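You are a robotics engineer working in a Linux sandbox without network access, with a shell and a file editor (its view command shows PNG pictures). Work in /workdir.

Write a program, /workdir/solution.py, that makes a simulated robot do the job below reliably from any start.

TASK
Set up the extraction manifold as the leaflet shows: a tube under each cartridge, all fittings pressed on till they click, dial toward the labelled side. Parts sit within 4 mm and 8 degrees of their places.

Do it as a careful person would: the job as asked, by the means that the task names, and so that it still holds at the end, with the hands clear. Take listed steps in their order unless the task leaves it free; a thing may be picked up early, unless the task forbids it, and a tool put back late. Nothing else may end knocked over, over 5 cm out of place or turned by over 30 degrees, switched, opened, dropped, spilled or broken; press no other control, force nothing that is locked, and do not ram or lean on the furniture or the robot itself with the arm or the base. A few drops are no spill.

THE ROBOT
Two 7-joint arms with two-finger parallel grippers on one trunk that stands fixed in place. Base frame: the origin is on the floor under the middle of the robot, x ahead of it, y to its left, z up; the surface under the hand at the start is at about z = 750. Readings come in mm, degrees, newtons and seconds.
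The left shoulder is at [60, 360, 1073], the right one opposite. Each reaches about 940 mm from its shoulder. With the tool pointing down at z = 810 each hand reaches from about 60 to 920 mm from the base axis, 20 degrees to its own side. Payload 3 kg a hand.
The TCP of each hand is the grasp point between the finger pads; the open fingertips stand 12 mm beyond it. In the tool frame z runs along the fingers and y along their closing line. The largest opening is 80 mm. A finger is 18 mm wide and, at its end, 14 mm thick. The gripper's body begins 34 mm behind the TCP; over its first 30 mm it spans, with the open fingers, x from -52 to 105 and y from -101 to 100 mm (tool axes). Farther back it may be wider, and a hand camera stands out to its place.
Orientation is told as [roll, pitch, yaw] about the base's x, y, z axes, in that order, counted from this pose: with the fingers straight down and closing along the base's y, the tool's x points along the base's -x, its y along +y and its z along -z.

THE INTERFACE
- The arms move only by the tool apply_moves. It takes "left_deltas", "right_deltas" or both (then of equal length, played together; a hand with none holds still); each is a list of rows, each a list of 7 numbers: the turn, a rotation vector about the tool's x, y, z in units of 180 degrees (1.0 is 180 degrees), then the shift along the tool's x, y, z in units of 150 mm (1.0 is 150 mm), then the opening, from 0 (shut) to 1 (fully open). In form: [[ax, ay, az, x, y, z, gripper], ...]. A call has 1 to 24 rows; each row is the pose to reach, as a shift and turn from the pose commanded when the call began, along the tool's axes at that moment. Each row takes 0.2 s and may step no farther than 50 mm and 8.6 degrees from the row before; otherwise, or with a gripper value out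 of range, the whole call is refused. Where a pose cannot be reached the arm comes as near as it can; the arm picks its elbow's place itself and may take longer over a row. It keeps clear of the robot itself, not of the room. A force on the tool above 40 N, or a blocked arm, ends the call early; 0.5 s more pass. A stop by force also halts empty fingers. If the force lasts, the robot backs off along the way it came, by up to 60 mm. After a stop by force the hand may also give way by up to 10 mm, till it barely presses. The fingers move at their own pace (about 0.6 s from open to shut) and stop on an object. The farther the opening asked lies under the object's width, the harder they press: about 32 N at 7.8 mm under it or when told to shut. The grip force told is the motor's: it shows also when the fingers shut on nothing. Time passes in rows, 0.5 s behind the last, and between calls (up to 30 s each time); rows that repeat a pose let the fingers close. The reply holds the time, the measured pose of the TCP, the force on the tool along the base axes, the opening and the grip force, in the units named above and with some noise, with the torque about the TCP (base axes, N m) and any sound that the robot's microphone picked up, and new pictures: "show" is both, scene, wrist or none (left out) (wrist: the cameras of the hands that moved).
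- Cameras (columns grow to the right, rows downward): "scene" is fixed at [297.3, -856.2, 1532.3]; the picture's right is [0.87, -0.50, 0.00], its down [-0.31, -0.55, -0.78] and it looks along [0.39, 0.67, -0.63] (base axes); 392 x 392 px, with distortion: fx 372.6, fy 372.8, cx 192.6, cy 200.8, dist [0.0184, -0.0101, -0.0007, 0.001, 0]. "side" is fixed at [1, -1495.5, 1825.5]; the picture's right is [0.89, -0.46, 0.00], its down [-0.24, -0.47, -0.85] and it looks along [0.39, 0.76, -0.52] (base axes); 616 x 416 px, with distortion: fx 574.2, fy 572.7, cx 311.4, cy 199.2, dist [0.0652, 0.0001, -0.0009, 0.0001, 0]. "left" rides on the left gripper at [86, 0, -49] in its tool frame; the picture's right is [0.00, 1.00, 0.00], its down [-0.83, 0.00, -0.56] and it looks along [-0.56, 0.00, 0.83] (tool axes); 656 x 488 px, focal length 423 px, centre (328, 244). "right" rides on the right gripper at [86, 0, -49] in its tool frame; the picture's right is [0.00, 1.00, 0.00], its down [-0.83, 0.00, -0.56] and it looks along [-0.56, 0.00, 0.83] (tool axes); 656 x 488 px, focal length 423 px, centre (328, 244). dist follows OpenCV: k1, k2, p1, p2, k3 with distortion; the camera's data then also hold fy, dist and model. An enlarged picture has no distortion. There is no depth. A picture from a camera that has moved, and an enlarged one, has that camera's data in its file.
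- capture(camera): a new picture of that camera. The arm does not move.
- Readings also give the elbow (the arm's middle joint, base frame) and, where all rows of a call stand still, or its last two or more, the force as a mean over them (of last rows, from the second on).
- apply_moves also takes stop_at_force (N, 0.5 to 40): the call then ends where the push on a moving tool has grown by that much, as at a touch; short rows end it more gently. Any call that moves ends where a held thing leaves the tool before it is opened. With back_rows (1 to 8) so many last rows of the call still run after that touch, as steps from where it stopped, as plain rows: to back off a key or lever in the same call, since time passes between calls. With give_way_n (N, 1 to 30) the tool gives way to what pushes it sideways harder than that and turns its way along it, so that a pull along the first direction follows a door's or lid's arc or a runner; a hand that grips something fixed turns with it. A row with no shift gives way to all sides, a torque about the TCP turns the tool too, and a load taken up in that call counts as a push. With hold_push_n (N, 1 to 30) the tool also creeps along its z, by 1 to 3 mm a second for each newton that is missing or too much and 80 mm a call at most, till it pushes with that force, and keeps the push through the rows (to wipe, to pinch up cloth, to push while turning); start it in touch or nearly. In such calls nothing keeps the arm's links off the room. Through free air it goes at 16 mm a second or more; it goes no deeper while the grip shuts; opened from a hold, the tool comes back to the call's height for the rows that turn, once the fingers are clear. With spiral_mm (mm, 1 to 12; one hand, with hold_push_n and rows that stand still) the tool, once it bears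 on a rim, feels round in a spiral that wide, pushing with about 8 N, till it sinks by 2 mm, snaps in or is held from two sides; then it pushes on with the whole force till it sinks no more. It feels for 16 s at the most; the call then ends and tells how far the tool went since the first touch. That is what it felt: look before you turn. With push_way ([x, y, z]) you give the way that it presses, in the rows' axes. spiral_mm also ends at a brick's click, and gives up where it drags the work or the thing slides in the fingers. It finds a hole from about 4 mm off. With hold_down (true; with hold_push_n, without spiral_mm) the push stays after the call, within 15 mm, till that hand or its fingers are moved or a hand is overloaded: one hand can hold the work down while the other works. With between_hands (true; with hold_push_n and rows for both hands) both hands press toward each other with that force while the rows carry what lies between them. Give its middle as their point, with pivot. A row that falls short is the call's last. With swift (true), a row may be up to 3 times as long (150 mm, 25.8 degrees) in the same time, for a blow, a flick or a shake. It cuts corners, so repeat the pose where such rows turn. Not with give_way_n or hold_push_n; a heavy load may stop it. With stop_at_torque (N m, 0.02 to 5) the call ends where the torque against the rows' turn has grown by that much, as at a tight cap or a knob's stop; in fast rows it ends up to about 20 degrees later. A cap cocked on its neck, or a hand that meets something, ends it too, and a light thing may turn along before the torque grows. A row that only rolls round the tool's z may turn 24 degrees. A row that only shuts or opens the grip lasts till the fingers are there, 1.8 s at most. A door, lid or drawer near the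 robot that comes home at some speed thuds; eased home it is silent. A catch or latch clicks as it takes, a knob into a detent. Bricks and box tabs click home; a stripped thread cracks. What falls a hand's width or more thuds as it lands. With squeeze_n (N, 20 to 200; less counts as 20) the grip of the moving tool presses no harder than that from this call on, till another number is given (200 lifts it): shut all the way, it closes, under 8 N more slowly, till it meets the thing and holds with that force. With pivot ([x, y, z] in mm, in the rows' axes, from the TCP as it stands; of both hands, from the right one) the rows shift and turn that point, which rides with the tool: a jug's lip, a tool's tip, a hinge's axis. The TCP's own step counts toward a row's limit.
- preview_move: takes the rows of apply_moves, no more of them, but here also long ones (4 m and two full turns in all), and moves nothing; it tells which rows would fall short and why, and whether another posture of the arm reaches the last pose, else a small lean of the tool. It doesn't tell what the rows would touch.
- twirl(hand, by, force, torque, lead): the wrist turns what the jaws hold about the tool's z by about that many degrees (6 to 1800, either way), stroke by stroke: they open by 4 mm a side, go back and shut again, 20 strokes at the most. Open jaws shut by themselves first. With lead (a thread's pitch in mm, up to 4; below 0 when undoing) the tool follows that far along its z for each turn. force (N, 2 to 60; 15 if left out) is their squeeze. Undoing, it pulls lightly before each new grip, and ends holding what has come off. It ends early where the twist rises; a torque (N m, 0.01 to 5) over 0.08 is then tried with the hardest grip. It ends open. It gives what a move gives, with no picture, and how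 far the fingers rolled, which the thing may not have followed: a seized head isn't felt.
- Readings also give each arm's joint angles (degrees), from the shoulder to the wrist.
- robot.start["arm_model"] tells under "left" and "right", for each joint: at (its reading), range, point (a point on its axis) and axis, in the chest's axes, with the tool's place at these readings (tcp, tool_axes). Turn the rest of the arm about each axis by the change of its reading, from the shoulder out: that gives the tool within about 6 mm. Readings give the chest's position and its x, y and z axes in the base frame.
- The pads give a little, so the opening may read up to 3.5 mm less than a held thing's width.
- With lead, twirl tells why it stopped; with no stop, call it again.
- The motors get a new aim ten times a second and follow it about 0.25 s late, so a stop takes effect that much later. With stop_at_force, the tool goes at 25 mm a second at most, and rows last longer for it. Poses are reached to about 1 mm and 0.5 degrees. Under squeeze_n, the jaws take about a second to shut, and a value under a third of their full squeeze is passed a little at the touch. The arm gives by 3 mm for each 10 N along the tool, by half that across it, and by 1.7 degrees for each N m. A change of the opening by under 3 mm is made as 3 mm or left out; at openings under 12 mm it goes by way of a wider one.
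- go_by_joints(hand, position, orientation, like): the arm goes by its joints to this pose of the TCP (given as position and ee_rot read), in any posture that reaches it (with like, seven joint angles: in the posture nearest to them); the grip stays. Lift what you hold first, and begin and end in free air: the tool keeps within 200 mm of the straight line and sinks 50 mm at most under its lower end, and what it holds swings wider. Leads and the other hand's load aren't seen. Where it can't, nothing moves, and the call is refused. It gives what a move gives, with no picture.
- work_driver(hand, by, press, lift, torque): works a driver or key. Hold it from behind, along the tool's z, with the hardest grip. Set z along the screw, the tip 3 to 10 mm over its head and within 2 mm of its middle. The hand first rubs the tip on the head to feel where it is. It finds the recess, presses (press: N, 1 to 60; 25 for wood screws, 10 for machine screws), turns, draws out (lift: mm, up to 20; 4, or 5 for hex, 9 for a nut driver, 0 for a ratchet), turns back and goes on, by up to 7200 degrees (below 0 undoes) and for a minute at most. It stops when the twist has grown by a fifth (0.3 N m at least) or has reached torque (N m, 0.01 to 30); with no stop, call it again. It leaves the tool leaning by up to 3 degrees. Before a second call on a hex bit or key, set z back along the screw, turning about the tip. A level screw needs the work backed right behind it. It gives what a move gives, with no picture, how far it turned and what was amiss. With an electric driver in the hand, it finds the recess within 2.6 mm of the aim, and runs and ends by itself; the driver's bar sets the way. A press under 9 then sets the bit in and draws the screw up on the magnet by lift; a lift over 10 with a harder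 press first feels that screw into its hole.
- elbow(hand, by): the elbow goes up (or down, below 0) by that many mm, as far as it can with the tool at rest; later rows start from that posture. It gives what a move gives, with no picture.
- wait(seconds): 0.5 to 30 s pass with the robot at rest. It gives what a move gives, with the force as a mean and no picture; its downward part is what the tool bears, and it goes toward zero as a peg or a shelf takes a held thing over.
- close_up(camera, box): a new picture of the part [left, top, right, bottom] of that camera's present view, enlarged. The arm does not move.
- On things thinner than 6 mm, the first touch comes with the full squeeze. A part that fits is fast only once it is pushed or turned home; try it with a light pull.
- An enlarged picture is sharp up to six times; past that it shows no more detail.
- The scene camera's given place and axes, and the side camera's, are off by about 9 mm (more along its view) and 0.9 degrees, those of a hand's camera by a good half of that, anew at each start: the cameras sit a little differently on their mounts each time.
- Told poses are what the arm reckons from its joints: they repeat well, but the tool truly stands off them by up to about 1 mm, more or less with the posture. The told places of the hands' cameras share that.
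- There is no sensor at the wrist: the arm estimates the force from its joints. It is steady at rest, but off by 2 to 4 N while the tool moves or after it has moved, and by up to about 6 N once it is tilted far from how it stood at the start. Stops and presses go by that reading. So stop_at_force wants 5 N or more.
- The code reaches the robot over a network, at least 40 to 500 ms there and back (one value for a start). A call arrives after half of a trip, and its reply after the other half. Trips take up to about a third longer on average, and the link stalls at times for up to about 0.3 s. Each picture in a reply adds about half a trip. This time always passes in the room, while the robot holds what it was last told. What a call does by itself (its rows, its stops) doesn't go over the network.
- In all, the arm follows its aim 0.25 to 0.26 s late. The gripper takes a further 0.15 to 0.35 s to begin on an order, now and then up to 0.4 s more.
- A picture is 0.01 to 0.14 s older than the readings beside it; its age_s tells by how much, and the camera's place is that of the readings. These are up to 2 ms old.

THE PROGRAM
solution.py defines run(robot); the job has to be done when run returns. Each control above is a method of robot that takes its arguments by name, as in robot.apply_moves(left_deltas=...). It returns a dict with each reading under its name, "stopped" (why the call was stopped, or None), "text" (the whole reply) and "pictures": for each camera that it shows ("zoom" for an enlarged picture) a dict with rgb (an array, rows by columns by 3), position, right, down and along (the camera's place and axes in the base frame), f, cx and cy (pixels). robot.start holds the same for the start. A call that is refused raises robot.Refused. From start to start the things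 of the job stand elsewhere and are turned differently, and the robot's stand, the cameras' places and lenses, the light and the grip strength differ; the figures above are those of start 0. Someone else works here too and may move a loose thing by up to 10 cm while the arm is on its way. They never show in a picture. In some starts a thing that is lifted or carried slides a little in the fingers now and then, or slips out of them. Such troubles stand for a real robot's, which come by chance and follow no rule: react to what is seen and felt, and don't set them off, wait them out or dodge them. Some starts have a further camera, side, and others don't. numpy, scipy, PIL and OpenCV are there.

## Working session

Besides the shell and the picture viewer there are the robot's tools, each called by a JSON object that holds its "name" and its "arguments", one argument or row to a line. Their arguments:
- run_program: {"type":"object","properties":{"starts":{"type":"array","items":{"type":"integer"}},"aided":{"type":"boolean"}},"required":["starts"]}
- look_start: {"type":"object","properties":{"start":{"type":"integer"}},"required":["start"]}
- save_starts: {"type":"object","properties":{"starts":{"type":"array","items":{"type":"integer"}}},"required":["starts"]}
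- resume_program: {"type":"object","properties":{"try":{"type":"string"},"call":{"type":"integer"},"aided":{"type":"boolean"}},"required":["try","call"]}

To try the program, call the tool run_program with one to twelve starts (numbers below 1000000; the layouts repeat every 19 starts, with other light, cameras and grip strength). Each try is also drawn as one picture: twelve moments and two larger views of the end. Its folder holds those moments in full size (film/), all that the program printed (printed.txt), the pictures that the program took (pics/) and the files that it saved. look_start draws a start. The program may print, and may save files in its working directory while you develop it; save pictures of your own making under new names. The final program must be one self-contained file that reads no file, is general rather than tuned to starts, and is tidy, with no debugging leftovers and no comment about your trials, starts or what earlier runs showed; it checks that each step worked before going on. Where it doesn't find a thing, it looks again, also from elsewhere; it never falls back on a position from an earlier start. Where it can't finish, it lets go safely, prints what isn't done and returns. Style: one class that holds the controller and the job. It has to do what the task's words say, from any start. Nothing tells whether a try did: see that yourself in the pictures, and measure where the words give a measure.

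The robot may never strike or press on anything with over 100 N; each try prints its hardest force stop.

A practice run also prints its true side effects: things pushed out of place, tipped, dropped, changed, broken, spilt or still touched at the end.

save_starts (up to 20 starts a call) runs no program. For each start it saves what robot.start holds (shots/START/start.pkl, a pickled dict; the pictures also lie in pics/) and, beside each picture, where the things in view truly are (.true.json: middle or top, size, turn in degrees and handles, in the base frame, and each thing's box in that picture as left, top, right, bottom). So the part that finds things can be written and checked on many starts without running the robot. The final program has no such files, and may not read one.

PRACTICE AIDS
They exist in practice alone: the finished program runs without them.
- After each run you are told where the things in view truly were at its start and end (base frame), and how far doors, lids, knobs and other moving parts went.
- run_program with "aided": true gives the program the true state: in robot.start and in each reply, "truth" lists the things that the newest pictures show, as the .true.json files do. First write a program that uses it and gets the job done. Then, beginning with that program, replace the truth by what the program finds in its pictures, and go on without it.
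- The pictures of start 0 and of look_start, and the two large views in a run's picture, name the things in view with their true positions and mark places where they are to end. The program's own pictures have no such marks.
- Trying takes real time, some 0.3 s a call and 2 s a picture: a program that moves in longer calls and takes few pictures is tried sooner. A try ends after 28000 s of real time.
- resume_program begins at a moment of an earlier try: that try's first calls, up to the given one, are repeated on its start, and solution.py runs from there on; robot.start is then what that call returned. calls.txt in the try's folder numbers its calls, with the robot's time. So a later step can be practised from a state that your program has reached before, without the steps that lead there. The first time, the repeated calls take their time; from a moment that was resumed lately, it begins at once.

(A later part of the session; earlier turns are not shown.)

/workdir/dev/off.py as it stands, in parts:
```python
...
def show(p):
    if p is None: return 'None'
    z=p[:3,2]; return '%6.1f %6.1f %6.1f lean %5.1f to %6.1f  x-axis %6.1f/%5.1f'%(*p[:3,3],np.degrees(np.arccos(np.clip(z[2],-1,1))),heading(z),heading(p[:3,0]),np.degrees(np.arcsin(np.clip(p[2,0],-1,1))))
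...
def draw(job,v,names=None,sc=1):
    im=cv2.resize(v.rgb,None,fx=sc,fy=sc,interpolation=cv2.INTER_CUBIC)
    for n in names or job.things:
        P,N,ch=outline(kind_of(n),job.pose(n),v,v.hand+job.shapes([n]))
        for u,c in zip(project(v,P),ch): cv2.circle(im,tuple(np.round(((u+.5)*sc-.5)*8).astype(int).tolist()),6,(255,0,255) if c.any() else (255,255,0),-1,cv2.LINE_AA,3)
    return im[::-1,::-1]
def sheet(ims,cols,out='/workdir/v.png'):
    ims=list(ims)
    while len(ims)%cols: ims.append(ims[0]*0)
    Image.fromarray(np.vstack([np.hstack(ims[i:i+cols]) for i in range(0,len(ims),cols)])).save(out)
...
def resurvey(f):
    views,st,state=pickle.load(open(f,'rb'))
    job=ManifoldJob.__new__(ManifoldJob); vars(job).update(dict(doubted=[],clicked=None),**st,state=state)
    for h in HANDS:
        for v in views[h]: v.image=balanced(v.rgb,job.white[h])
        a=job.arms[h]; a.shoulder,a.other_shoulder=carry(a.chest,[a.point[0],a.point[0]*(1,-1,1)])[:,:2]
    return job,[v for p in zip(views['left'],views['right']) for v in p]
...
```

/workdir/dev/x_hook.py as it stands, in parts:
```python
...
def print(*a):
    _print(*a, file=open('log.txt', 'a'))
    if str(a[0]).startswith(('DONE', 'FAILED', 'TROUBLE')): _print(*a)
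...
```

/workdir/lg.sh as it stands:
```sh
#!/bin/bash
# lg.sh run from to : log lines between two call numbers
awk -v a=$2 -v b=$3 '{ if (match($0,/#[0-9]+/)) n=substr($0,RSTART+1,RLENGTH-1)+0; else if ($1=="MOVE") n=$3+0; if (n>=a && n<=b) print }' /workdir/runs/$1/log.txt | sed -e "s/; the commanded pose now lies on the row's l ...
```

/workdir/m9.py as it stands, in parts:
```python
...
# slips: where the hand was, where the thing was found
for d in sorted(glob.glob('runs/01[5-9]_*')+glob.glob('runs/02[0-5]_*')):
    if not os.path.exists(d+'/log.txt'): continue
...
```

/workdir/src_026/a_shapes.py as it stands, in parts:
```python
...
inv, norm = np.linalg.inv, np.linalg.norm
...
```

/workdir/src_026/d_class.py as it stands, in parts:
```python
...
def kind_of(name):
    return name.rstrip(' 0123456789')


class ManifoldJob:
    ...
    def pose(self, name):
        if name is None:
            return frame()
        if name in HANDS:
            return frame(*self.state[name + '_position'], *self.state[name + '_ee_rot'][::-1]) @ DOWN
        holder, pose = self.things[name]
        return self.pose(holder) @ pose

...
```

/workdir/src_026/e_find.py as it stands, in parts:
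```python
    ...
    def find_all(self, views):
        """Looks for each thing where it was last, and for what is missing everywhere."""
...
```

{"name": "run_program", "arguments": {
  "starts": [148,149,151,153,154,155,157,158,161,162,163,164]
}}

```text
start 148: the program ran to its end; ended at 1345 s after 794 calls; force stops 0; side effects: none; picture: runs/027_start148/film.png
truly, at the start (base frame, mm): glass manifold tank middle [624.0, -101.0, 811.0], turned -96.0 degrees; white tube carrier middle [533.0, -401.0, 805.0], turned -81.0 degrees; white manifold lid middle [646.0, -382.0, 775.0], turned -81.0 degrees; amber test tube middle [646.0, 294.0, 804.0], turned -90.0 degrees; amber test tube middle [646.0, 252.0, 804.0], turned -90.0 degrees; amber test tube middle [646.0, 210.0, 804.0], turned -90.0 degrees; amber test tube middle [646.0, 168.0, 804.0], turned -90.0 degrees; amber test tube middle [646.0, 126.0, 804.0], turned -90.0 degrees; blue stopcock middle [505.0, -28.0, 755.0], turned -38.0 degrees; green sorbent cartridge middle [400.0, 271.0, 757.0], turned 103.0 degrees; blue stopcock middle [412.0, 93.0, 755.0], turned -15.0 degrees; green sorbent cartridge middle [582.0, 360.0, 759.0], turned -21.0 degrees; blue stopcock middle [443.0, -82.0, 755.0], turned 155.0 degrees; green sorbent cartridge middle [580.0, 210.0, 792.0], turned -90.0 degrees; blue stopcock middle [510.0, -200.0, 755.0], turned 63.0 degrees; green sorbent cartridge middle [580.0, 168.0, 792.0], turned -90.0 degrees
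truly, at the end (base frame, mm): glass manifold tank middle [624.0, -101.0, 811.0], turned -96.0 degrees; white tube carrier middle [624.0, -112.0, 809.0], turned -96.0 degrees; white manifold lid middle [624.0, -113.0, 885.0], turned -96.0 degrees; amber test tube middle [618.0, -165.0, 812.0], turned -111.0 degrees; amber test tube middle [621.0, -136.0, 812.0], turned -140.0 degrees; amber test tube middle [627.0, -86.0, 812.0], turned -111.0 degrees; amber test tube middle [630.0, -60.0, 812.0], turned -96.0 degrees; amber test tube middle [633.0, -32.0, 812.0], turned -97.0 degrees; blue stopcock middle [623.0, -87.0, 902.0], turned -98.0 degrees; green sorbent cartridge middle [618.0, -165.0, 950.0], turned -143.0 degrees; blue stopcock middle [618.0, -137.0, 902.0], turned -98.0 degrees; green sorbent cartridge middle [627.0, -88.0, 950.0], turned 70.0 degrees; blue stopcock middle [615.0, -165.0, 902.0], turned -96.0 degrees; green sorbent cartridge middle [621.0, -138.0, 950.0], turned -112.0 degrees; blue stopcock middle [629.0, -32.0, 902.0], turned -97.0 degrees; green sorbent cartridge middle [630.0, -60.0, 950.0], turned -162.0 degrees
TROUBLE step 11 call 341 a thing has slipped out of the jaws
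TROUBLE step 11 call 377 a thing has slipped out of the jaws
TROUBLE step 11 call 401 the stopcock is not where it should be
TROUBLE step 15 call 533 a thing has slipped out of the jaws
TROUBLE step 15 call 557 the cartridge is not where it should be
TROUBLE step 16 call 639 the right arm does not get there
TROUBLE step 16 call 687 the right arm does not get there
DONE t1345

start 149: the program ran to its end; ended at 1277 s after 703 calls; force stops 0; side effects: none; picture: runs/027_start149/film.png
truly, at the start (base frame, mm): glass manifold tank middle [620.0, -250.0, 811.0], turned -90.0 degrees; white tube carrier middle [525.0, -578.0, 805.0], turned -70.0 degrees; white manifold lid middle [634.0, -539.0, 775.0], turned -70.0 degrees; amber test tube middle [646.0, 144.0, 804.0], turned -90.0 degrees; amber test tube middle [646.0, 102.0, 804.0], turned -90.0 degrees; amber test tube middle [646.0, 60.0, 804.0], turned -90.0 degrees; amber test tube middle [646.0, 18.0, 804.0], turned -90.0 degrees; amber test tube middle [646.0, -24.0, 804.0], turned -90.0 degrees; blue stopcock middle [504.0, -122.0, 755.0], turned -171.0 degrees; green sorbent cartridge middle [466.0, -177.0, 759.0], turned 13.0 degrees; blue stopcock middle [504.0, 213.0, 755.0], turned -5.0 degrees; green sorbent cartridge middle [437.0, -89.0, 759.0], turned -114.0 degrees; blue stopcock middle [603.0, -111.0, 755.0], turned -81.0 degrees; green sorbent cartridge middle [580.0, 60.0, 792.0], turned -90.0 degrees; blue stopcock middle [451.0, -295.0, 755.0], turned 11.0 degrees; green sorbent cartridge middle [580.0, 18.0, 792.0], turned -90.0 degrees
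truly, at the end (base frame, mm): glass manifold tank middle [620.0, -250.0, 811.0], turned -90.0 degrees; white tube carrier middle [620.0, -261.0, 809.0], turned -90.0 degrees; white manifold lid middle [621.0, -260.0, 885.0], turned -90.0 degrees; amber test tube middle [620.0, -314.0, 812.0], turned -120.0 degrees; amber test tube middle [621.0, -287.0, 812.0], turned -91.0 degrees; amber test tube middle [620.0, -236.0, 812.0], turned -91.0 degrees; amber test tube middle [620.0, -208.0, 812.0], turned -75.0 degrees; amber test tube middle [620.0, -180.0, 812.0], turned -76.0 degrees; blue stopcock middle [618.0, -235.0, 902.0], turned -91.0 degrees; green sorbent cartridge middle [621.0, -235.0, 950.0], turned -110.0 degrees; blue stopcock middle [618.0, -313.0, 903.0], turned -86.0 degrees; green sorbent cartridge middle [622.0, -285.0, 950.0], turned 165.0 degrees; blue stopcock middle [618.0, -179.0, 902.0], turned -88.0 degrees; green sorbent cartridge middle [622.0, -312.0, 950.0], turned -43.0 degrees; blue stopcock middle [618.0, -207.0, 902.0], turned -92.0 degrees; green sorbent cartridge middle [621.0, -207.0, 950.0], turned -94.0 degrees
TROUBLE step 18 call 579 a thing has slipped out of the jaws
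TROUBLE step 18 call 596 no gauge can be reached
TROUBLE step 18 call 612 no gauge can be reached
TROUBLE step 18 call 628 no gauge can be reached
TROUBLE step 18 call 646 no gauge can be reached
TROUBLE step 18 call 664 no gauge can be reached
TROUBLE step 18 call 682 no gauge can be reached
TROUBLE step 18 call 700 no gauge can be reached
FAILED gave up step 18 t1277

start 151: the program ran to its end; ended at 1302 s after 723 calls; force stops 0; side effects: none; picture: runs/027_start151/film.png
truly, at the start (base frame, mm): glass manifold tank middle [773.0, -207.0, 811.0], turned -89.0 degrees; white tube carrier middle [687.0, -484.0, 805.0], turned -89.0 degrees; white manifold lid middle [802.0, -482.0, 775.0], turned -89.0 degrees; amber test tube middle [796.0, 194.0, 804.0], turned -90.0 degrees; amber test tube middle [796.0, 152.0, 804.0], turned -90.0 degrees; amber test tube middle [796.0, 110.0, 804.0], turned -90.0 degrees; amber test tube middle [796.0, 68.0, 804.0], turned -90.0 degrees; amber test tube middle [796.0, 26.0, 804.0], turned -90.0 degrees; blue stopcock middle [592.0, 147.0, 755.0], turned -9.0 degrees; green sorbent cartridge middle [737.0, 288.0, 759.0], turned -162.0 degrees; blue stopcock middle [567.0, 257.0, 755.0], turned -176.0 degrees; green sorbent cartridge middle [672.0, -82.0, 759.0], turned -165.0 degrees; blue stopcock middle [579.0, -42.0, 755.0], turned 52.0 degrees; green sorbent cartridge middle [730.0, 110.0, 792.0], turned -90.0 degrees; blue stopcock middle [670.0, -153.0, 755.0], turned -46.0 degrees; green sorbent cartridge middle [730.0, 68.0, 792.0], turned -90.0 degrees
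truly, at the end (base frame, mm): glass manifold tank middle [748.0, -212.0, 811.0], turned -89.0 degrees; white tube carrier middle [747.0, -223.0, 809.0], turned -89.0 degrees; white manifold lid middle [749.0, -224.0, 885.0], turned -90.0 degrees; amber test tube middle [748.0, -277.0, 812.0], turned -73.0 degrees; amber test tube middle [748.0, -249.0, 812.0], turned -76.0 degrees; amber test tube middle [747.0, -198.0, 812.0], turned 165.0 degrees; amber test tube middle [746.0, -171.0, 812.0], turned -45.0 degrees; amber test tube middle [746.0, -143.0, 812.0], turned -59.0 degrees; blue stopcock middle [745.0, -171.0, 902.0], turned -90.0 degrees; green sorbent cartridge middle [749.0, -249.0, 950.0], turned -167.0 degrees; blue stopcock middle [745.0, -199.0, 902.0], turned -90.0 degrees; green sorbent cartridge middle [748.0, -199.0, 950.0], turned -179.0 degrees; blue stopcock middle [746.0, -277.0, 902.0], turned -89.0 degrees; green sorbent cartridge middle [749.0, -277.0, 950.0], turned -76.0 degrees; blue stopcock middle [744.0, -143.0, 902.0], turned -89.0 degrees; green sorbent cartridge middle [748.0, -171.0, 950.0], turned -74.0 degrees
TROUBLE step 12 call 491 the plug is not where it should be
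DONE t1302

start 153: the program ran to its end; ended at 1019 s after 551 calls; force stops 0; side effects: spe tap2 on the floor; picture: runs/027_start153/film.png
truly, at the start (base frame, mm): glass manifold tank middle [770.0, -300.0, 811.0], turned -90.0 degrees; white tube carrier middle [680.0, -619.0, 805.0], turned -84.0 degrees; white manifold lid middle [794.0, -607.0, 775.0], turned -84.0 degrees; amber test tube middle [796.0, 94.0, 804.0], turned -90.0 degrees; amber test tube middle [796.0, 52.0, 804.0], turned -90.0 degrees; amber test tube middle [796.0, 10.0, 804.0], turned -90.0 degrees; amber test tube middle [796.0, -32.0, 804.0], turned -90.0 degrees; amber test tube middle [796.0, -74.0, 804.0], turned -90.0 degrees; blue stopcock middle [776.0, -164.0, 755.0], turned -29.0 degrees; green sorbent cartridge middle [589.0, 161.0, 759.0], turned -40.0 degrees; blue stopcock middle [600.0, 80.0, 755.0], turned 15.0 degrees; green sorbent cartridge middle [587.0, -7.0, 759.0], turned -35.0 degrees; blue stopcock middle [667.0, -304.0, 755.0], turned 167.0 degrees; green sorbent cartridge middle [730.0, 10.0, 792.0], turned -90.0 degrees; blue stopcock middle [686.0, 143.0, 755.0], turned -101.0 degrees; green sorbent cartridge middle [730.0, -32.0, 792.0], turned -90.0 degrees
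truly, at the end (base frame, mm): glass manifold tank middle [759.0, -299.0, 811.0], turned -90.0 degrees; white tube carrier middle [758.0, -312.0, 809.0], turned -90.0 degrees; white manifold lid middle [758.0, -310.0, 885.0], turned -90.0 degrees; amber test tube middle [758.0, -365.0, 812.0], turned -49.0 degrees; amber test tube middle [758.0, -338.0, 812.0], turned -59.0 degrees; amber test tube middle [758.0, -288.0, 812.0], turned 149.0 degrees; amber test tube middle [758.0, -260.0, 812.0], turned -44.0 degrees; amber test tube middle [757.0, -232.0, 812.0], turned -76.0 degrees; blue stopcock middle [755.0, -229.0, 902.0], turned -90.0 degrees; green sorbent cartridge middle [589.0, 161.0, 759.0], turned -40.0 degrees; blue stopcock middle [755.0, -285.0, 903.0], turned -92.0 degrees; green sorbent cartridge middle [587.0, -7.0, 759.0], turned -35.0 degrees; blue stopcock middle [498.0, -2.0, 5.0], turned -58.0 degrees; green sorbent cartridge middle [730.0, 10.0, 792.0], turned -90.0 degrees; blue stopcock middle [755.0, -335.0, 902.0], turned -90.0 degrees; green sorbent cartridge middle [730.0, -32.0, 792.0], turned -90.0 degrees
TROUBLE step 0 call 25 a thing has slipped out of the jaws
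TROUBLE step 11 call 432 no stopcock is to be seen
TROUBLE step 11 call 448 no stopcock is to be seen
TROUBLE step 11 call 464 no stopcock is to be seen
TROUBLE step 11 call 480 no stopcock is to be seen
TROUBLE step 11 call 496 no stopcock is to be seen
TROUBLE step 11 call 512 no stopcock is to be seen
TROUBLE step 11 call 530 no stopcock is to be seen
TROUBLE step 11 call 548 no stopcock is to be seen
FAILED gave up step 11 t1019

start 154: the program ran to its end; ended at 1036 s after 622 calls; force stops 0; side effects: none; picture: runs/027_start154/film.png
truly, at the start (base frame, mm): glass manifold tank middle [671.0, -225.0, 811.0], turned -91.0 degrees; white tube carrier middle [563.0, -502.0, 805.0], turned -88.0 degrees; white manifold lid middle [678.0, -498.0, 775.0], turned -88.0 degrees; amber test tube middle [696.0, 194.0, 804.0], turned -90.0 degrees; amber test tube middle [696.0, 152.0, 804.0], turned -90.0 degrees; amber test tube middle [696.0, 110.0, 804.0], turned -90.0 degrees; amber test tube middle [696.0, 68.0, 804.0], turned -90.0 degrees; amber test tube middle [696.0, 26.0, 804.0], turned -90.0 degrees; blue stopcock middle [669.0, 250.0, 755.0], turned 59.0 degrees; green sorbent cartridge middle [481.0, -72.0, 759.0], turned 6.0 degrees; blue stopcock middle [494.0, 2.0, 755.0], turned -118.0 degrees; green sorbent cartridge middle [480.0, -118.0, 759.0], turned 173.0 degrees; blue stopcock middle [521.0, -301.0, 755.0], turned -108.0 degrees; green sorbent cartridge middle [630.0, 110.0, 792.0], turned -90.0 degrees; blue stopcock middle [459.0, 131.0, 755.0], turned -175.0 degrees; green sorbent cartridge middle [630.0, 68.0, 792.0], turned -90.0 degrees
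truly, at the end (base frame, mm): glass manifold tank middle [672.0, -225.0, 811.0], turned -92.0 degrees; white tube carrier middle [673.0, -236.0, 809.0], turned -91.0 degrees; white manifold lid middle [673.0, -236.0, 885.0], turned -92.0 degrees; amber test tube middle [672.0, -289.0, 812.0], turned -48.0 degrees; amber test tube middle [673.0, -262.0, 812.0], turned -47.0 degrees; amber test tube middle [673.0, -211.0, 812.0], turned -137.0 degrees; amber test tube middle [675.0, -183.0, 812.0], turned -77.0 degrees; amber test tube middle [676.0, -155.0, 812.0], turned -75.0 degrees; blue stopcock middle [668.0, -289.0, 903.0], turned -90.0 degrees; green sorbent cartridge middle [674.0, -211.0, 950.0], turned 123.0 degrees; blue stopcock middle [669.0, -261.0, 902.0], turned -92.0 degrees; green sorbent cartridge middle [673.0, -261.0, 950.0], turned -152.0 degrees; blue stopcock middle [672.0, -155.0, 902.0], turned -91.0 degrees; green sorbent cartridge middle [672.0, -289.0, 950.0], turned -63.0 degrees; blue stopcock middle [671.0, -183.0, 902.0], turned -90.0 degrees; green sorbent cartridge middle [675.0, -183.0, 950.0], turned -107.0 degrees
TROUBLE step 8 call 205 the stopcock is not where it should be
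DONE t1036

start 155: the program ran to its end; ended at 1099 s after 603 calls; force stops 0; side effects: none; picture: runs/027_start155/film.png
truly, at the start (base frame, mm): glass manifold tank middle [666.0, -155.0, 811.0], turned -88.0 degrees; white tube carrier middle [577.0, -438.0, 805.0], turned -89.0 degrees; white manifold lid middle [692.0, -437.0, 775.0], turned -89.0 degrees; amber test tube middle [696.0, 244.0, 804.0], turned -90.0 degrees; amber test tube middle [696.0, 202.0, 804.0], turned -90.0 degrees; amber test tube middle [696.0, 160.0, 804.0], turned -90.0 degrees; amber test tube middle [696.0, 118.0, 804.0], turned -90.0 degrees; amber test tube middle [696.0, 76.0, 804.0], turned -90.0 degrees; blue stopcock middle [515.0, 240.0, 755.0], turned -2.0 degrees; green sorbent cartridge middle [464.0, 268.0, 759.0], turned 99.0 degrees; blue stopcock middle [553.0, -116.0, 755.0], turned 116.0 degrees; green sorbent cartridge middle [474.0, 129.0, 759.0], turned 50.0 degrees; blue stopcock middle [465.0, 29.0, 755.0], turned -19.0 degrees; green sorbent cartridge middle [630.0, 160.0, 792.0], turned -90.0 degrees; blue stopcock middle [511.0, -44.0, 755.0], turned 131.0 degrees; green sorbent cartridge middle [630.0, 118.0, 792.0], turned -90.0 degrees
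truly, at the end (base frame, mm): glass manifold tank middle [667.0, -155.0, 811.0], turned -88.0 degrees; white tube carrier middle [667.0, -167.0, 809.0], turned -88.0 degrees; white manifold lid middle [668.0, -165.0, 885.0], turned -88.0 degrees; amber test tube middle [669.0, -220.0, 812.0], turned -89.0 degrees; amber test tube middle [668.0, -193.0, 812.0], turned -58.0 degrees; amber test tube middle [666.0, -141.0, 812.0], turned -103.0 degrees; amber test tube middle [665.0, -114.0, 812.0], turned -88.0 degrees; amber test tube middle [664.0, -87.0, 812.0], turned -73.0 degrees; blue stopcock middle [666.0, -218.0, 903.0], turned -88.0 degrees; green sorbent cartridge middle [669.0, -190.0, 950.0], turned 73.0 degrees; blue stopcock middle [662.0, -84.0, 902.0], turned -91.0 degrees; green sorbent cartridge middle [667.0, -140.0, 950.0], turned 34.0 degrees; blue stopcock middle [663.0, -112.0, 902.0], turned -85.0 degrees; green sorbent cartridge middle [670.0, -217.0, 950.0], turned -46.0 degrees; blue stopcock middle [665.0, -190.0, 902.0], turned -87.0 degrees; green sorbent cartridge middle [666.0, -112.0, 950.0], turned -102.0 degrees
DONE t1099

start 157: the program ran to its end; ended at 1075 s after 676 calls; force stops 0; side effects: none; picture: runs/027_start157/film.png
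truly, at the start (base frame, mm): glass manifold tank middle [617.0, -87.0, 811.0], turned -94.0 degrees; white tube carrier middle [525.0, -395.0, 805.0], turned -95.0 degrees; white manifold lid middle [639.0, -404.0, 775.0], turned -95.0 degrees; amber test tube middle [646.0, 294.0, 804.0], turned -90.0 degrees; amber test tube middle [646.0, 252.0, 804.0], turned -90.0 degrees; amber test tube middle [646.0, 210.0, 804.0], turned -90.0 degrees; amber test tube middle [646.0, 168.0, 804.0], turned -90.0 degrees; amber test tube middle [646.0, 126.0, 804.0], turned -90.0 degrees; blue stopcock middle [446.0, 257.0, 755.0], turned 95.0 degrees; green sorbent cartridge middle [607.0, 350.0, 759.0], turned -165.0 degrees; blue stopcock middle [395.0, 185.0, 755.0], turned 167.0 degrees; green sorbent cartridge middle [442.0, 87.0, 759.0], turned -49.0 degrees; blue stopcock middle [445.0, -15.0, 755.0], turned 14.0 degrees; green sorbent cartridge middle [580.0, 210.0, 792.0], turned -90.0 degrees; blue stopcock middle [465.0, 129.0, 755.0], turned -17.0 degrees; green sorbent cartridge middle [580.0, 168.0, 792.0], turned -90.0 degrees
truly, at the end (base frame, mm): glass manifold tank middle [618.0, -87.0, 811.0], turned -94.0 degrees; white tube carrier middle [617.0, -98.0, 809.0], turned -95.0 degrees; white manifold lid middle [618.0, -98.0, 885.0], turned -94.0 degrees; amber test tube middle [612.0, -150.0, 812.0], turned -109.0 degrees; amber test tube middle [615.0, -122.0, 812.0], turned -138.0 degrees; amber test tube middle [619.0, -72.0, 812.0], turned -109.0 degrees; amber test tube middle [622.0, -45.0, 812.0], turned -94.0 degrees; amber test tube middle [624.0, -17.0, 812.0], turned -94.0 degrees; blue stopcock middle [611.0, -151.0, 902.0], turned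 -96.0 degrees; green sorbent cartridge middle [616.0, -123.0, 950.0], turned 114.0 degrees; blue stopcock middle [621.0, -17.0, 902.0], turned -93.0 degrees; green sorbent cartridge middle [620.0, -73.0, 950.0], turned -21.0 degrees; blue stopcock middle [617.0, -73.0, 902.0], turned -96.0 degrees; green sorbent cartridge middle [614.0, -152.0, 950.0], turned -171.0 degrees; blue stopcock middle [613.0, -123.0, 902.0], turned -96.0 degrees; green sorbent cartridge middle [622.0, -45.0, 950.0], turned -112.0 degrees
TROUBLE step 0 call 28 the plug was missed
TROUBLE step 10 call 302 the hand met something on its way to the stopcock
TROUBLE step 12 call 462 the cartridge is not where it should be
DONE t1074

start 158: the program ran to its end; ended at 964 s after 563 calls; force stops 0; side effects: none; picture: runs/027_start158/film.png
truly, at the start (base frame, mm): glass manifold tank middle [623.0, -220.0, 811.0], turned -94.0 degrees; white tube carrier middle [516.0, -510.0, 805.0], turned -90.0 degrees; white manifold lid middle [631.0, -509.0, 775.0], turned -90.0 degrees; amber test tube middle [646.0, 194.0, 804.0], turned -90.0 degrees; amber test tube middle [646.0, 152.0, 804.0], turned -90.0 degrees; amber test tube middle [646.0, 110.0, 804.0], turned -90.0 degrees; amber test tube middle [646.0, 68.0, 804.0], turned -90.0 degrees; amber test tube middle [646.0, 26.0, 804.0], turned -90.0 degrees; blue stopcock middle [424.0, 232.0, 755.0], turned -141.0 degrees; green sorbent cartridge middle [626.0, 273.0, 759.0], turned 165.0 degrees; blue stopcock middle [493.0, 262.0, 755.0], turned 131.0 degrees; green sorbent cartridge middle [439.0, -203.0, 759.0], turned -167.0 degrees; blue stopcock middle [436.0, 160.0, 755.0], turned -20.0 degrees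; green sorbent cartridge middle [580.0, 110.0, 792.0], turned -90.0 degrees; blue stopcock middle [553.0, 272.0, 755.0], turned -88.0 degrees; green sorbent cartridge middle [580.0, 68.0, 792.0], turned -90.0 degrees
truly, at the end (base frame, mm): glass manifold tank middle [624.0, -220.0, 811.0], turned -94.0 degrees; white tube carrier middle [623.0, -233.0, 809.0], turned -94.0 degrees; white manifold lid middle [624.0, -231.0, 885.0], turned -94.0 degrees; amber test tube middle [620.0, -286.0, 812.0], turned -80.0 degrees; amber test tube middle [621.0, -257.0, 812.0], turned -94.0 degrees; amber test tube middle [625.0, -208.0, 812.0], turned -106.0 degrees; amber test tube middle [626.0, -180.0, 812.0], turned -79.0 degrees; amber test tube middle [628.0, -151.0, 812.0], turned -79.0 degrees; blue stopcock middle [622.0, -206.0, 902.0], turned -93.0 degrees; green sorbent cartridge middle [622.0, -256.0, 950.0], turned -173.0 degrees; blue stopcock middle [619.0, -256.0, 903.0], turned -90.0 degrees; green sorbent cartridge middle [626.0, -206.0, 950.0], turned -113.0 degrees; blue stopcock middle [624.0, -178.0, 902.0], turned -91.0 degrees; green sorbent cartridge middle [621.0, -284.0, 950.0], turned -64.0 degrees; blue stopcock middle [617.0, -284.0, 902.0], turned -93.0 degrees; green sorbent cartridge middle [627.0, -178.0, 950.0], turned -108.0 degrees
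DONE t964

start 161: the program ran to its end; ended at 1220 s after 639 calls; force stops 0; side effects: none; picture: runs/027_start161/film.png
truly, at the start (base frame, mm): glass manifold tank middle [668.0, -291.0, 811.0], turned -93.0 degrees; white tube carrier middle [582.0, -645.0, 805.0], turned -71.0 degrees; white manifold lid middle [691.0, -607.0, 775.0], turned -71.0 degrees; amber test tube middle [696.0, 94.0, 804.0], turned -90.0 degrees; amber test tube middle [696.0, 52.0, 804.0], turned -90.0 degrees; amber test tube middle [696.0, 10.0, 804.0], turned -90.0 degrees; amber test tube middle [696.0, -32.0, 804.0], turned -90.0 degrees; amber test tube middle [696.0, -74.0, 804.0], turned -90.0 degrees; blue stopcock middle [646.0, 182.0, 755.0], turned -161.0 degrees; green sorbent cartridge middle [509.0, -31.0, 763.0], turned 70.0 degrees; blue stopcock middle [582.0, 149.0, 755.0], turned -47.0 degrees; green sorbent cartridge middle [502.0, 122.0, 759.0], turned 21.0 degrees; blue stopcock middle [495.0, -51.0, 755.0], turned -91.0 degrees; green sorbent cartridge middle [630.0, 10.0, 792.0], turned -90.0 degrees; blue stopcock middle [478.0, -106.0, 755.0], turned 157.0 degrees; green sorbent cartridge middle [630.0, -32.0, 792.0], turned -90.0 degrees
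truly, at the end (base frame, mm): glass manifold tank middle [669.0, -291.0, 811.0], turned -93.0 degrees; white tube carrier middle [668.0, -303.0, 809.0], turned -94.0 degrees; white manifold lid middle [669.0, -301.0, 885.0], turned -93.0 degrees; amber test tube middle [666.0, -356.0, 812.0], turned -64.0 degrees; amber test tube middle [667.0, -328.0, 812.0], turned -79.0 degrees; amber test tube middle [670.0, -278.0, 812.0], turned -94.0 degrees; amber test tube middle [671.0, -251.0, 812.0], turned -80.0 degrees; amber test tube middle [674.0, -223.0, 812.0], turned -78.0 degrees; blue stopcock middle [669.0, -248.0, 902.0], turned -92.0 degrees; green sorbent cartridge middle [670.0, -275.0, 950.0], turned -80.0 degrees; blue stopcock middle [665.0, -326.0, 902.0], turned -91.0 degrees; green sorbent cartridge middle [668.0, -326.0, 950.0], turned 135.0 degrees; blue stopcock middle [663.0, -354.0, 902.0], turned -92.0 degrees; green sorbent cartridge middle [667.0, -354.0, 950.0], turned -50.0 degrees; blue stopcock middle [667.0, -276.0, 903.0], turned -91.0 degrees; green sorbent cartridge middle [672.0, -248.0, 950.0], turned -110.0 degrees
DONE t1220

start 162: the program ran to its end; ended at 1093 s after 652 calls; force stops 0; side effects: none; picture: runs/027_start162/film.png
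truly, at the start (base frame, mm): glass manifold tank middle [667.0, -257.0, 811.0], turned -81.0 degrees; white tube carrier middle [586.0, -568.0, 805.0], turned -85.0 degrees; white manifold lid middle [700.0, -558.0, 775.0], turned -85.0 degrees; amber test tube middle [696.0, 144.0, 804.0], turned -90.0 degrees; amber test tube middle [696.0, 102.0, 804.0], turned -90.0 degrees; amber test tube middle [696.0, 60.0, 804.0], turned -90.0 degrees; amber test tube middle [696.0, 18.0, 804.0], turned -90.0 degrees; amber test tube middle [696.0, -24.0, 804.0], turned -90.0 degrees; blue stopcock middle [474.0, 43.0, 755.0], turned -148.0 degrees; green sorbent cartridge middle [479.0, -154.0, 759.0], turned 1.0 degrees; blue stopcock middle [498.0, -239.0, 755.0], turned 18.0 degrees; green sorbent cartridge middle [647.0, -102.0, 759.0], turned -2.0 degrees; blue stopcock middle [563.0, -234.0, 755.0], turned 54.0 degrees; green sorbent cartridge middle [630.0, 60.0, 792.0], turned -90.0 degrees; blue stopcock middle [541.0, -120.0, 755.0], turned 160.0 degrees; green sorbent cartridge middle [630.0, 18.0, 792.0], turned -90.0 degrees
truly, at the end (base frame, mm): glass manifold tank middle [668.0, -257.0, 811.0], turned -81.0 degrees; white tube carrier middle [670.0, -269.0, 809.0], turned -82.0 degrees; white manifold lid middle [670.0, -267.0, 885.0], turned -81.0 degrees; amber test tube middle [678.0, -321.0, 812.0], turned -37.0 degrees; amber test tube middle [674.0, -294.0, 812.0], turned -66.0 degrees; amber test tube middle [667.0, -244.0, 812.0], turned -98.0 degrees; amber test tube middle [662.0, -217.0, 812.0], turned -66.0 degrees; amber test tube middle [658.0, -190.0, 812.0], turned -67.0 degrees; blue stopcock middle [659.0, -215.0, 902.0],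 turned -83.0 degrees; green sorbent cartridge middle [674.0, -291.0, 950.0], turned 178.0 degrees; blue stopcock middle [671.0, -292.0, 902.0], turned -80.0 degrees; green sorbent cartridge middle [678.0, -319.0, 950.0], turned 39.0 degrees; blue stopcock middle [655.0, -187.0, 902.0], turned -80.0 degrees; green sorbent cartridge middle [666.0, -242.0, 950.0], turned -54.0 degrees; blue stopcock middle [663.0, -242.0, 902.0], turned -81.0 degrees; green sorbent cartridge middle [662.0, -214.0, 950.0], turned -84.0 degrees
DONE t1093

start 163: the program ran to its end; ended at 1054 s after 618 calls; force stops 0; side effects: none; picture: runs/027_start163/film.png
truly, at the start (base frame, mm): glass manifold tank middle [618.0, -150.0, 811.0], turned -91.0 degrees; white tube carrier middle [531.0, -450.0, 805.0], turned -90.0 degrees; white manifold lid middle [645.0, -451.0, 775.0], turned -90.0 degrees; amber test tube middle [646.0, 244.0, 804.0], turned -90.0 degrees; amber test tube middle [646.0, 202.0, 804.0], turned -90.0 degrees; amber test tube middle [646.0, 160.0, 804.0], turned -90.0 degrees; amber test tube middle [646.0, 118.0, 804.0], turned -90.0 degrees; amber test tube middle [646.0, 76.0, 804.0], turned -90.0 degrees; blue stopcock middle [445.0, 190.0, 755.0], turned -44.0 degrees; green sorbent cartridge middle [617.0, 324.0, 759.0], turned -25.0 degrees; blue stopcock middle [434.0, 8.0, 755.0], turned 113.0 degrees; green sorbent cartridge middle [556.0, 297.0, 759.0], turned 135.0 degrees; blue stopcock middle [467.0, -155.0, 755.0], turned -173.0 degrees; green sorbent cartridge middle [580.0, 160.0, 792.0], turned -90.0 degrees; blue stopcock middle [529.0, -48.0, 755.0], turned 69.0 degrees; green sorbent cartridge middle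 [580.0, 118.0, 792.0], turned -90.0 degrees
truly, at the end (base frame, mm): glass manifold tank middle [618.0, -150.0, 811.0], turned -92.0 degrees; white tube carrier middle [617.0, -159.0, 809.0], turned -92.0 degrees; white manifold lid middle [619.0, -160.0, 885.0], turned -91.0 degrees; amber test tube middle [616.0, -212.0, 812.0], turned -77.0 degrees; amber test tube middle [616.0, -183.0, 812.0], turned -92.0 degrees; amber test tube middle [618.0, -133.0, 812.0], turned -107.0 degrees; amber test tube middle [619.0, -107.0, 812.0], turned -92.0 degrees; amber test tube middle [619.0, -78.0, 812.0], turned -76.0 degrees; blue stopcock middle [614.0, -185.0, 902.0], turned -94.0 degrees; green sorbent cartridge middle [618.0, -185.0, 950.0], turned 102.0 degrees; blue stopcock middle [614.0, -213.0, 902.0], turned -92.0 degrees; green sorbent cartridge middle [619.0, -135.0, 950.0], turned 118.0 degrees; blue stopcock middle [617.0, -79.0, 902.0], turned -91.0 degrees; green sorbent cartridge middle [617.0, -213.0, 950.0], turned -138.0 degrees; blue stopcock middle [616.0, -135.0, 902.0], turned -92.0 degrees; green sorbent cartridge middle [620.0, -107.0, 950.0], turned -114.0 degrees
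TROUBLE step 15 call 474 a thing has slipped out of the jaws
DONE t1054

start 164: the program ran to its end; ended at 1204 s after 661 calls; force stops 0; side effects: none; picture: runs/027_start164/film.png
truly, at the start (base frame, mm): glass manifold tank middle [575.0, -106.0, 811.0], turned -93.0 degrees; white tube carrier middle [483.0, -391.0, 805.0], turned -90.0 degrees; white manifold lid middle [598.0, -392.0, 775.0], turned -90.0 degrees; amber test tube middle [596.0, 294.0, 804.0], turned -90.0 degrees; amber test tube middle [596.0, 252.0, 804.0], turned -90.0 degrees; amber test tube middle [596.0, 210.0, 804.0], turned -90.0 degrees; amber test tube middle [596.0, 168.0, 804.0], turned -90.0 degrees; amber test tube middle [596.0, 126.0, 804.0], turned -90.0 degrees; blue stopcock middle [382.0, 210.0, 755.0], turned 67.0 degrees; green sorbent cartridge middle [378.0, -31.0, 759.0], turned -72.0 degrees; blue stopcock middle [522.0, 32.0, 755.0], turned -91.0 degrees; green sorbent cartridge middle [385.0, 308.0, 759.0], turned 90.0 degrees; blue stopcock middle [418.0, 180.0, 757.0], turned -171.0 degrees; green sorbent cartridge middle [530.0, 210.0, 792.0], turned -90.0 degrees; blue stopcock middle [482.0, -100.0, 755.0], turned 103.0 degrees; green sorbent cartridge middle [530.0, 168.0, 792.0], turned -90.0 degrees
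truly, at the end (base frame, mm): glass manifold tank middle [575.0, -106.0, 811.0], turned -93.0 degrees; white tube carrier middle [574.0, -119.0, 809.0], turned -93.0 degrees; white manifold lid middle [575.0, -118.0, 885.0], turned -93.0 degrees; amber test tube middle [571.0, -172.0, 812.0], turned -78.0 degrees; amber test tube middle [573.0, -143.0, 812.0], turned -140.0 degrees; amber test tube middle [575.0, -94.0, 812.0], turned -108.0 degrees; amber test tube middle [577.0, -66.0, 812.0], turned -96.0 degrees; amber test tube middle [579.0, -38.0, 812.0], turned -92.0 degrees; blue stopcock middle [570.0, -171.0, 902.0], turned -92.0 degrees; green sorbent cartridge middle [576.0, -93.0, 950.0], turned 136.0 degrees; blue stopcock middle [576.0, -37.0, 902.0], turned -95.0 degrees; green sorbent cartridge middle [574.0, -143.0, 950.0], turned 43.0 degrees; blue stopcock middle [571.0, -143.0, 902.0], turned -93.0 degrees; green sorbent cartridge middle [573.0, -171.0, 950.0], turned -169.0 degrees; blue stopcock middle [573.0, -93.0, 902.0], turned -88.0 degrees; green sorbent cartridge middle [578.0, -65.0, 950.0], turned -109.0 degrees
TROUBLE step 8 call 254 the right arm does not get there
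DONE t1204
```

```bash
cd /workdir && export OMP_NUM_THREADS=1; W=150 ./lg.sh 027_start153 16 26 | grep -v "joints \["; echo; W=150 ./lg.sh 027_start149 570 580 | grep -v "joints \["; sed -i 's/runs\/02\[0-5\]_\*/runs\/02[0-9]_*/' m9.py; python m9.py | tail -9 | cut -c1-200; W=150 ./lg.sh 027_start148 628 640;  W=150 ./lg.sh 027_start148 676 688; W=150 ./lg.sh 027_start164 243 255
```

```text
 #16 t47 l n18 sw p[ 249.1 658.9 1101.5] F[-1.6 0.7 -0.1] o79.9 g0 
 found {'tube': 5, 'cartridge': 5, 'stopcock': 5, 'plug': 1, 'gauge': 1, 'rack': 1, 'tank': 1, 'lid': 1, 'carrier': 1}
MOVE call 16 t47 step 0: stopcock 2 right -13/-20>137/-20 to rack [-64.6 61.3 6. ] cost 3.3 
 #17 t49 r n2 sw p[ 475.9 -279.9 1016.2] F[-0.4 -1. -1. ] o46.9 g0 
 #18 t52 r go_by n0 p[ 650.5 -299.1 1016.2] F[0.4 0.7 0.6] o46.9 g0 
 #19 t53 r n5 sw p[ 650.2 -298. 821.4] F[ 0.4 -0.1 1.6] o46.9 g0 
 fit v20 stopcock 0.89 d[ 0.1 -1.2 0.1] r[-0.7 -2.1 -0.9]
 #21 t55 r n3 p[ 660.8 -303. 788.9] F[-0.3 0.4 1.7] o46.9 g0 
 #22 t57 r n5 {F10} p[ 671. -304.8 765.3] F[ 0.3 -0.9 1.2] o46.9 g0 
 #23 t58 r n1 p[ 670.9 -304.9 765.4] F[-1.2 -0.3 1. ] o36.3 g37 
 #24 t64 r n24 sw p[ 599.7 -109.1 849.8] F[ 0.5 -2.3 0.3] o36.3 g37 
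 #25 t66 r n11 sw p[586.8 -72.4 849.3] F[-0.5 -0.7 0.4] o0.0 g24 stopped in row 5: the held thing left the tool 
TROUBLE step 0 call 25 a thing has slipped out of the jaws
 #26 t66 r n1 p[586.9 -72.4 849.1] F[ 0.6 -1.8 -1. ] o0.0 g23 {'heard': 'thud, thud'}

 #570 t1056 r n24 {F24} p[ 622.4 -313.1 968.7] F[-1.9 -1.9 3.3] o14.4 g36 stopped in row 22: FORCE {'heard': 'snap'}
 #571 t1058 r n1 p[ 621.7 -313.7 967.7] F[-0.8 -0.7 0.5] o36.6 g0 
 #572 t1059 r n4 p[ 621.3 -313.8 1013. ] F[-1.4 0.4 -1. ] o36.6 g0 
 fit v573 cartridge 0.85 d[ 0.4 -0.1 -0.1] r[-0. 0.3 -0.7]
MOVE call 573 t1059 step 18: gauge 1 right -4/15r-16>-4/15r-16 to lid [37. 0. 21.] cost 1.9 
 #574 t1064 r n16 sw p[663.1 -49.2 884. ] F[ 0.9 -0.9 1.9] o51.4 g0 
 fit v575 gauge 0.75 d[ 0.2 -1.1 0.4] r[ 0.1 0.2 -0.1]
 #576 t1066 r n3 p[652.5 -59.7 850.9] F[-2.3 -0.5 0.1] o51.4 g0 
 #577 t1068 r n5 {F10} p[646.5 -65.3 827.8] F[-1. 0.8 0.9] o51.4 g0 
 #578 t1070 r n1 p[646.5 -65.1 828.1] F[-0.5 0.5 0.7] o40.7 g36 
 #579 t1072 r n22 sw p[646.3 -65. 914.3] F[-1.8 0.2 0.6] o0.0 g28 stopped in row 5: the held thing left the tool 
TROUBLE step 18 call 579 a thing has slipped out of the jaws
 #580 t1073 r n1 p[646.4 -65. 914.3] F[-2. 0. 0.4] o0.0 g28 
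025_start146 stopc dt3 ap14 row 11 from [ 13.  29. -35.] at rack [-91. -92.  48.] d[12.  3.]=13 z5
026_start166 carri dt2 ap23 row 5 from [  0.   0. -98.] at rack [  23. -511.  191.] d[2. 4.]=4 z87
026_start166 lid dt1 ap21 row 5 from [ -1.  -0. -96.] at rack [ 131. -468.  142.] d[-0. -1.]=1 z34
027_start148 stopc dt6 ap3 go0 go0 go0 row None from [-59.   8. -68.] at rack [-29.   1.  83.] d[21. 24.]=32 z19
027_start148 stopc dt3 ap3 go0 row None from [-16.  -0. -59.] at rack [-71.   7.  75.] d[-60.  14.]=61 z6
027_start148 cartr dt5 ap3 go0 go0 row None from [-64.  48. -67.] at rack [-69. 134.  84.] d[ 182. -306.]=356 z217
027_start149 gauge dt2 ap22 row 5 from [  0.  -0. -86.] at rack [135.   1. 164.] d[  6. -76.]=76 z9
027_start153 stopc dt8 ap24 ap11 row 5 from [  84. -232.  -84.] at rack [-76.  42.  99.] LOST
027_start163 cartr dt5 ap24 row 22 from [130. 303. -54.] at rack [-76. -32.  69.] d[-7. 31.]=32 z10
 #628 t1054 r n1 p[579.8 210.7 810.3] F[-0.9 -1.7 -0.4] o14.4 g37 
 #629 t1058 r n14 sw p[468.2 293.1 826.5] F[-1.4 0.1 -1.3] o14.4 g37 
 fit v630 cartridge 0.79 d[-0.6 0.4 0.4] r[ 0.4 0.4 -0.2]
 #631 t1060 r n4 {F6} p[468. 292.7 808.8] F[-0.1 -0.3 -0.7] o14.4 g36 
 #632 t1063 r n10 {F6} p[454.4 243.5 807.9] F[-1.5 -0.2 -1. ] o14.4 g37 
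 #633 t1064 r n1 p[455.3 246.6 808.2] F[-1.4 -0.9 -0.7] o14.4 g37 
 #634 t1065 r n4 p[455.2 246.3 852.8] F[-1.1 -1.1 -2.3] o14.4 g37 
 #635 t1070 r n24 sw p[420.2 296.3 901.4] F[-2.3 -3.4 -1.3] o14.4 g37 
 #636 t1072 r n3 sw p[420.8 297. 903. ] F[-2.3 -1. -2.1] o14.4 g36 
 #637 t1073 r n1 sw p[420.9 297.2 903.6] F[-2.3 -1. -2.2] o14.4 g37 
 joints [55.4 67.3 6.5 45.1 7.5 94.4 58.6] asked [55.2 67.4 6.8 45. 7.2 94.5 58.4]
 #638 t1074 r go_by n0 p[385.2 257.9 832. ] F[-3.9 -2.2 -1.5] o14.4 g37 
 #639 t1076 r n7 sw p[414.1 291.8 892.3] F[-2.6 -1.1 -1.2] o14.4 g37 
TROUBLE step 16 call 639 the right arm does not get there
 #640 t1076 r n1 p[414.1 291.6 892.1] F[-2.6 -1.1 -0.9] o14.4 g37 
 #676 t1143 r n1 p[580.7 126.9 810.8] F[-0.8 0.6 0.5] o14.4 g37 
 #677 t1147 r n16 sw p[471.9 183. 828.1] F[-2.5 1. -1.5] o14.4 g37 
 fit v678 cartridge 0.79 d[-0.1 0.2 -0.2] r[0.3 0.1 0. ]
 #679 t1149 r n4 {F6} p[471.9 183. 808.4] F[-1. -0.1 -1.3] o14.4 g37 
 #680 t1152 r n10 {F6} p[458.9 232.3 809.2] F[ 0.2 -0.8 -0.9] o14.4 g37 
 #681 t1153 r n1 p[459.9 227.2 809.2] F[ 0.2 -0.3 0.1] o14.4 g37 
 #682 t1154 r n4 p[459.8 228.1 854.7] F[ 0.5 -0.6 -2.7] o14.4 g37 
 #683 t1160 r n24 sw p[ 412.1 298.8 1034.4] F[-2.3 -1. -0.6] o14.4 g37 
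 #684 t1161 r n5 sw p[ 419.3 311.4 1019.4] F[-1.8 -0.4 -1.5] o14.4 g37 
 #685 t1163 r n2 sw p[ 406.6 289.9 1044.9] F[ 0.6 -0.8 -2.1] o14.4 g37 
 joints [54.5 46.5 7.1 52.1 8.4 89.5 59. ] asked [54.3 46.8 7.3 51.6 8.3 89.9 59.1]
 #686 t1164 r go_by n0 p[ 406.9 290.8 1045.3] F[-0.6 0. -2.5] o14.4 g37 
 #687 t1166 r n6 sw p[ 418.1 310.1 1021.3] F[-1.7 -1.2 -0.9] o14.4 g37 
TROUBLE step 16 call 687 the right arm does not get there
 #688 t1167 r n1 p[ 418.2 310.1 1021.4] F[-1.7 -1.7 -0.9] o14.4 g36 
 #243 t453 r n1 sw p[581. -45.7 944. ] F[ 0.2 -1.5 1.8] o10.5 g34 
 fit v244 stopcock 0.80 d[ 0.6 -0.4 -0. ] r[-0.4 -0.9 0.4]
 fit v244 lid 0.73 d[-1.4 1.8 0.6] r[ 0. -0. -0.1]
 #245 t454 r n2 p[580.5 -42.8 930.2] F[-1.5 -1.8 1.8] o10.5 g34 
 fit v246 stopcock 0.80 d[ 0.2 -0.4 -0.4] r[-0.8 -0.3 0.2]
 fit v246 lid 0.84 d[-1.2 1.3 1.1] r[-0. 0. -0.1]
 #247 t460 r n24 {F24} p[581.3 -44.7 919.1] F[-1.1 -2.6 4.2] o10.5 g34 stopped in row 21: FORCE {'heard': 'snap', 'T': [-0.14, 0.27, -0.15]}
 #248 t462 r n1 p[581. -45.1 919.8] F[-0.1 -1.8 0.2] o10.5 g34 
 #249 t464 r n1 p[580.5 -44.2 919.9] F[-0.2 -0.1 0.8] o32.7 g0 
 #250 t465 r n4 p[581.5 -44.7 964.8] F[-0.8 -0.5 0.2] o32.7 g0 
 fit v251 stopcock 0.86 d[ 0.1 -0.5 1.4] r[ 0.1 0. -2.2]
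MOVE call 251 t465 step 8: stopcock 1 right 148/51>12/-39 to rack [0. 0. 5.] cost 1.4 
 #252 t468 r n3 sw p[ 581.2 -43.9 1072.7] F[-1.3 0.7 0.5] o21.6 g0 
 joints [ 76.3 8.2 -0.8 113.4 -48.4 82.2 -55.2] asked [ 76.2 8.2 -0.7 113.5 -48.5 82. -55.3]
 #253 t471 r go_by n0 p[ 331.8 115.1 1073.4] F[-1.8 3.2 -0.5] o21.6 g0 
 #254 t472 r n7 sw p[332.7 115. 974.5] F[-1.6 1.8 -0.8] o21.6 g0 
TROUBLE step 8 call 254 the right arm does not get there
 #255 t474 r n4 sw p[ 332.9 113.9 1064.6] F[-2.1 2.4 1. ] o21.6 g0 
 joints [-54.3 -32.8 -4.4 146. -2.7 66.8 -56.8] asked [-54.8 -32.8 -4. 146. -2.3 66.7 -57.2]
```

```bash
cd /workdir && export OMP_NUM_THREADS=1 && ls runs/027_start149/survey*; cat t87.py; cat > n9.py <<'E'
exec(open('/workdir/dev/off.py').read())
job,views=resurvey(sys.argv[1]); job.find_all(views)
for n in job.things:
    if job.things[n][0] in (None,'rack'): print(n,show(inv(job.pose('rack'))@job.pose(n)))
sheet([cv2.resize(draw(job,views[int(k)],[n for n in job.things if kind_of(n) in ('gauge',)]),(656,488)) for k in sys.argv[2:]],2)
E
python n9.py $(ls runs/027_start149/survey* | head -1) 0 2 4 7
```

```text
runs/027_start149/survey0593.pkl
runs/027_start149/survey0609.pkl
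runs/027_start149/survey0625.pkl
runs/027_start149/survey0643.pkl
runs/027_start149/survey0661.pkl
runs/027_start149/survey0679.pkl
runs/027_start149/survey0697.pkl
exec(open('/workdir/dev/off.py').read())
job,V=resurvey(sys.argv[1]); job.find_all(V)
sheet([np.ascontiguousarray(draw(job,V[int(k)])) for k in sys.argv[2:]],2)
rack   -0.0    0.0   -0.0 lean   0.0 to   98.7  x-axis    0.0/  0.0
tank  108.5 -195.0    0.0 lean   0.0 to  120.7  x-axis   -0.5/  0.0
gauge 1  136.3  -86.9    9.0 lean  91.8 to   73.3  x-axis   60.3/ 88.2
```

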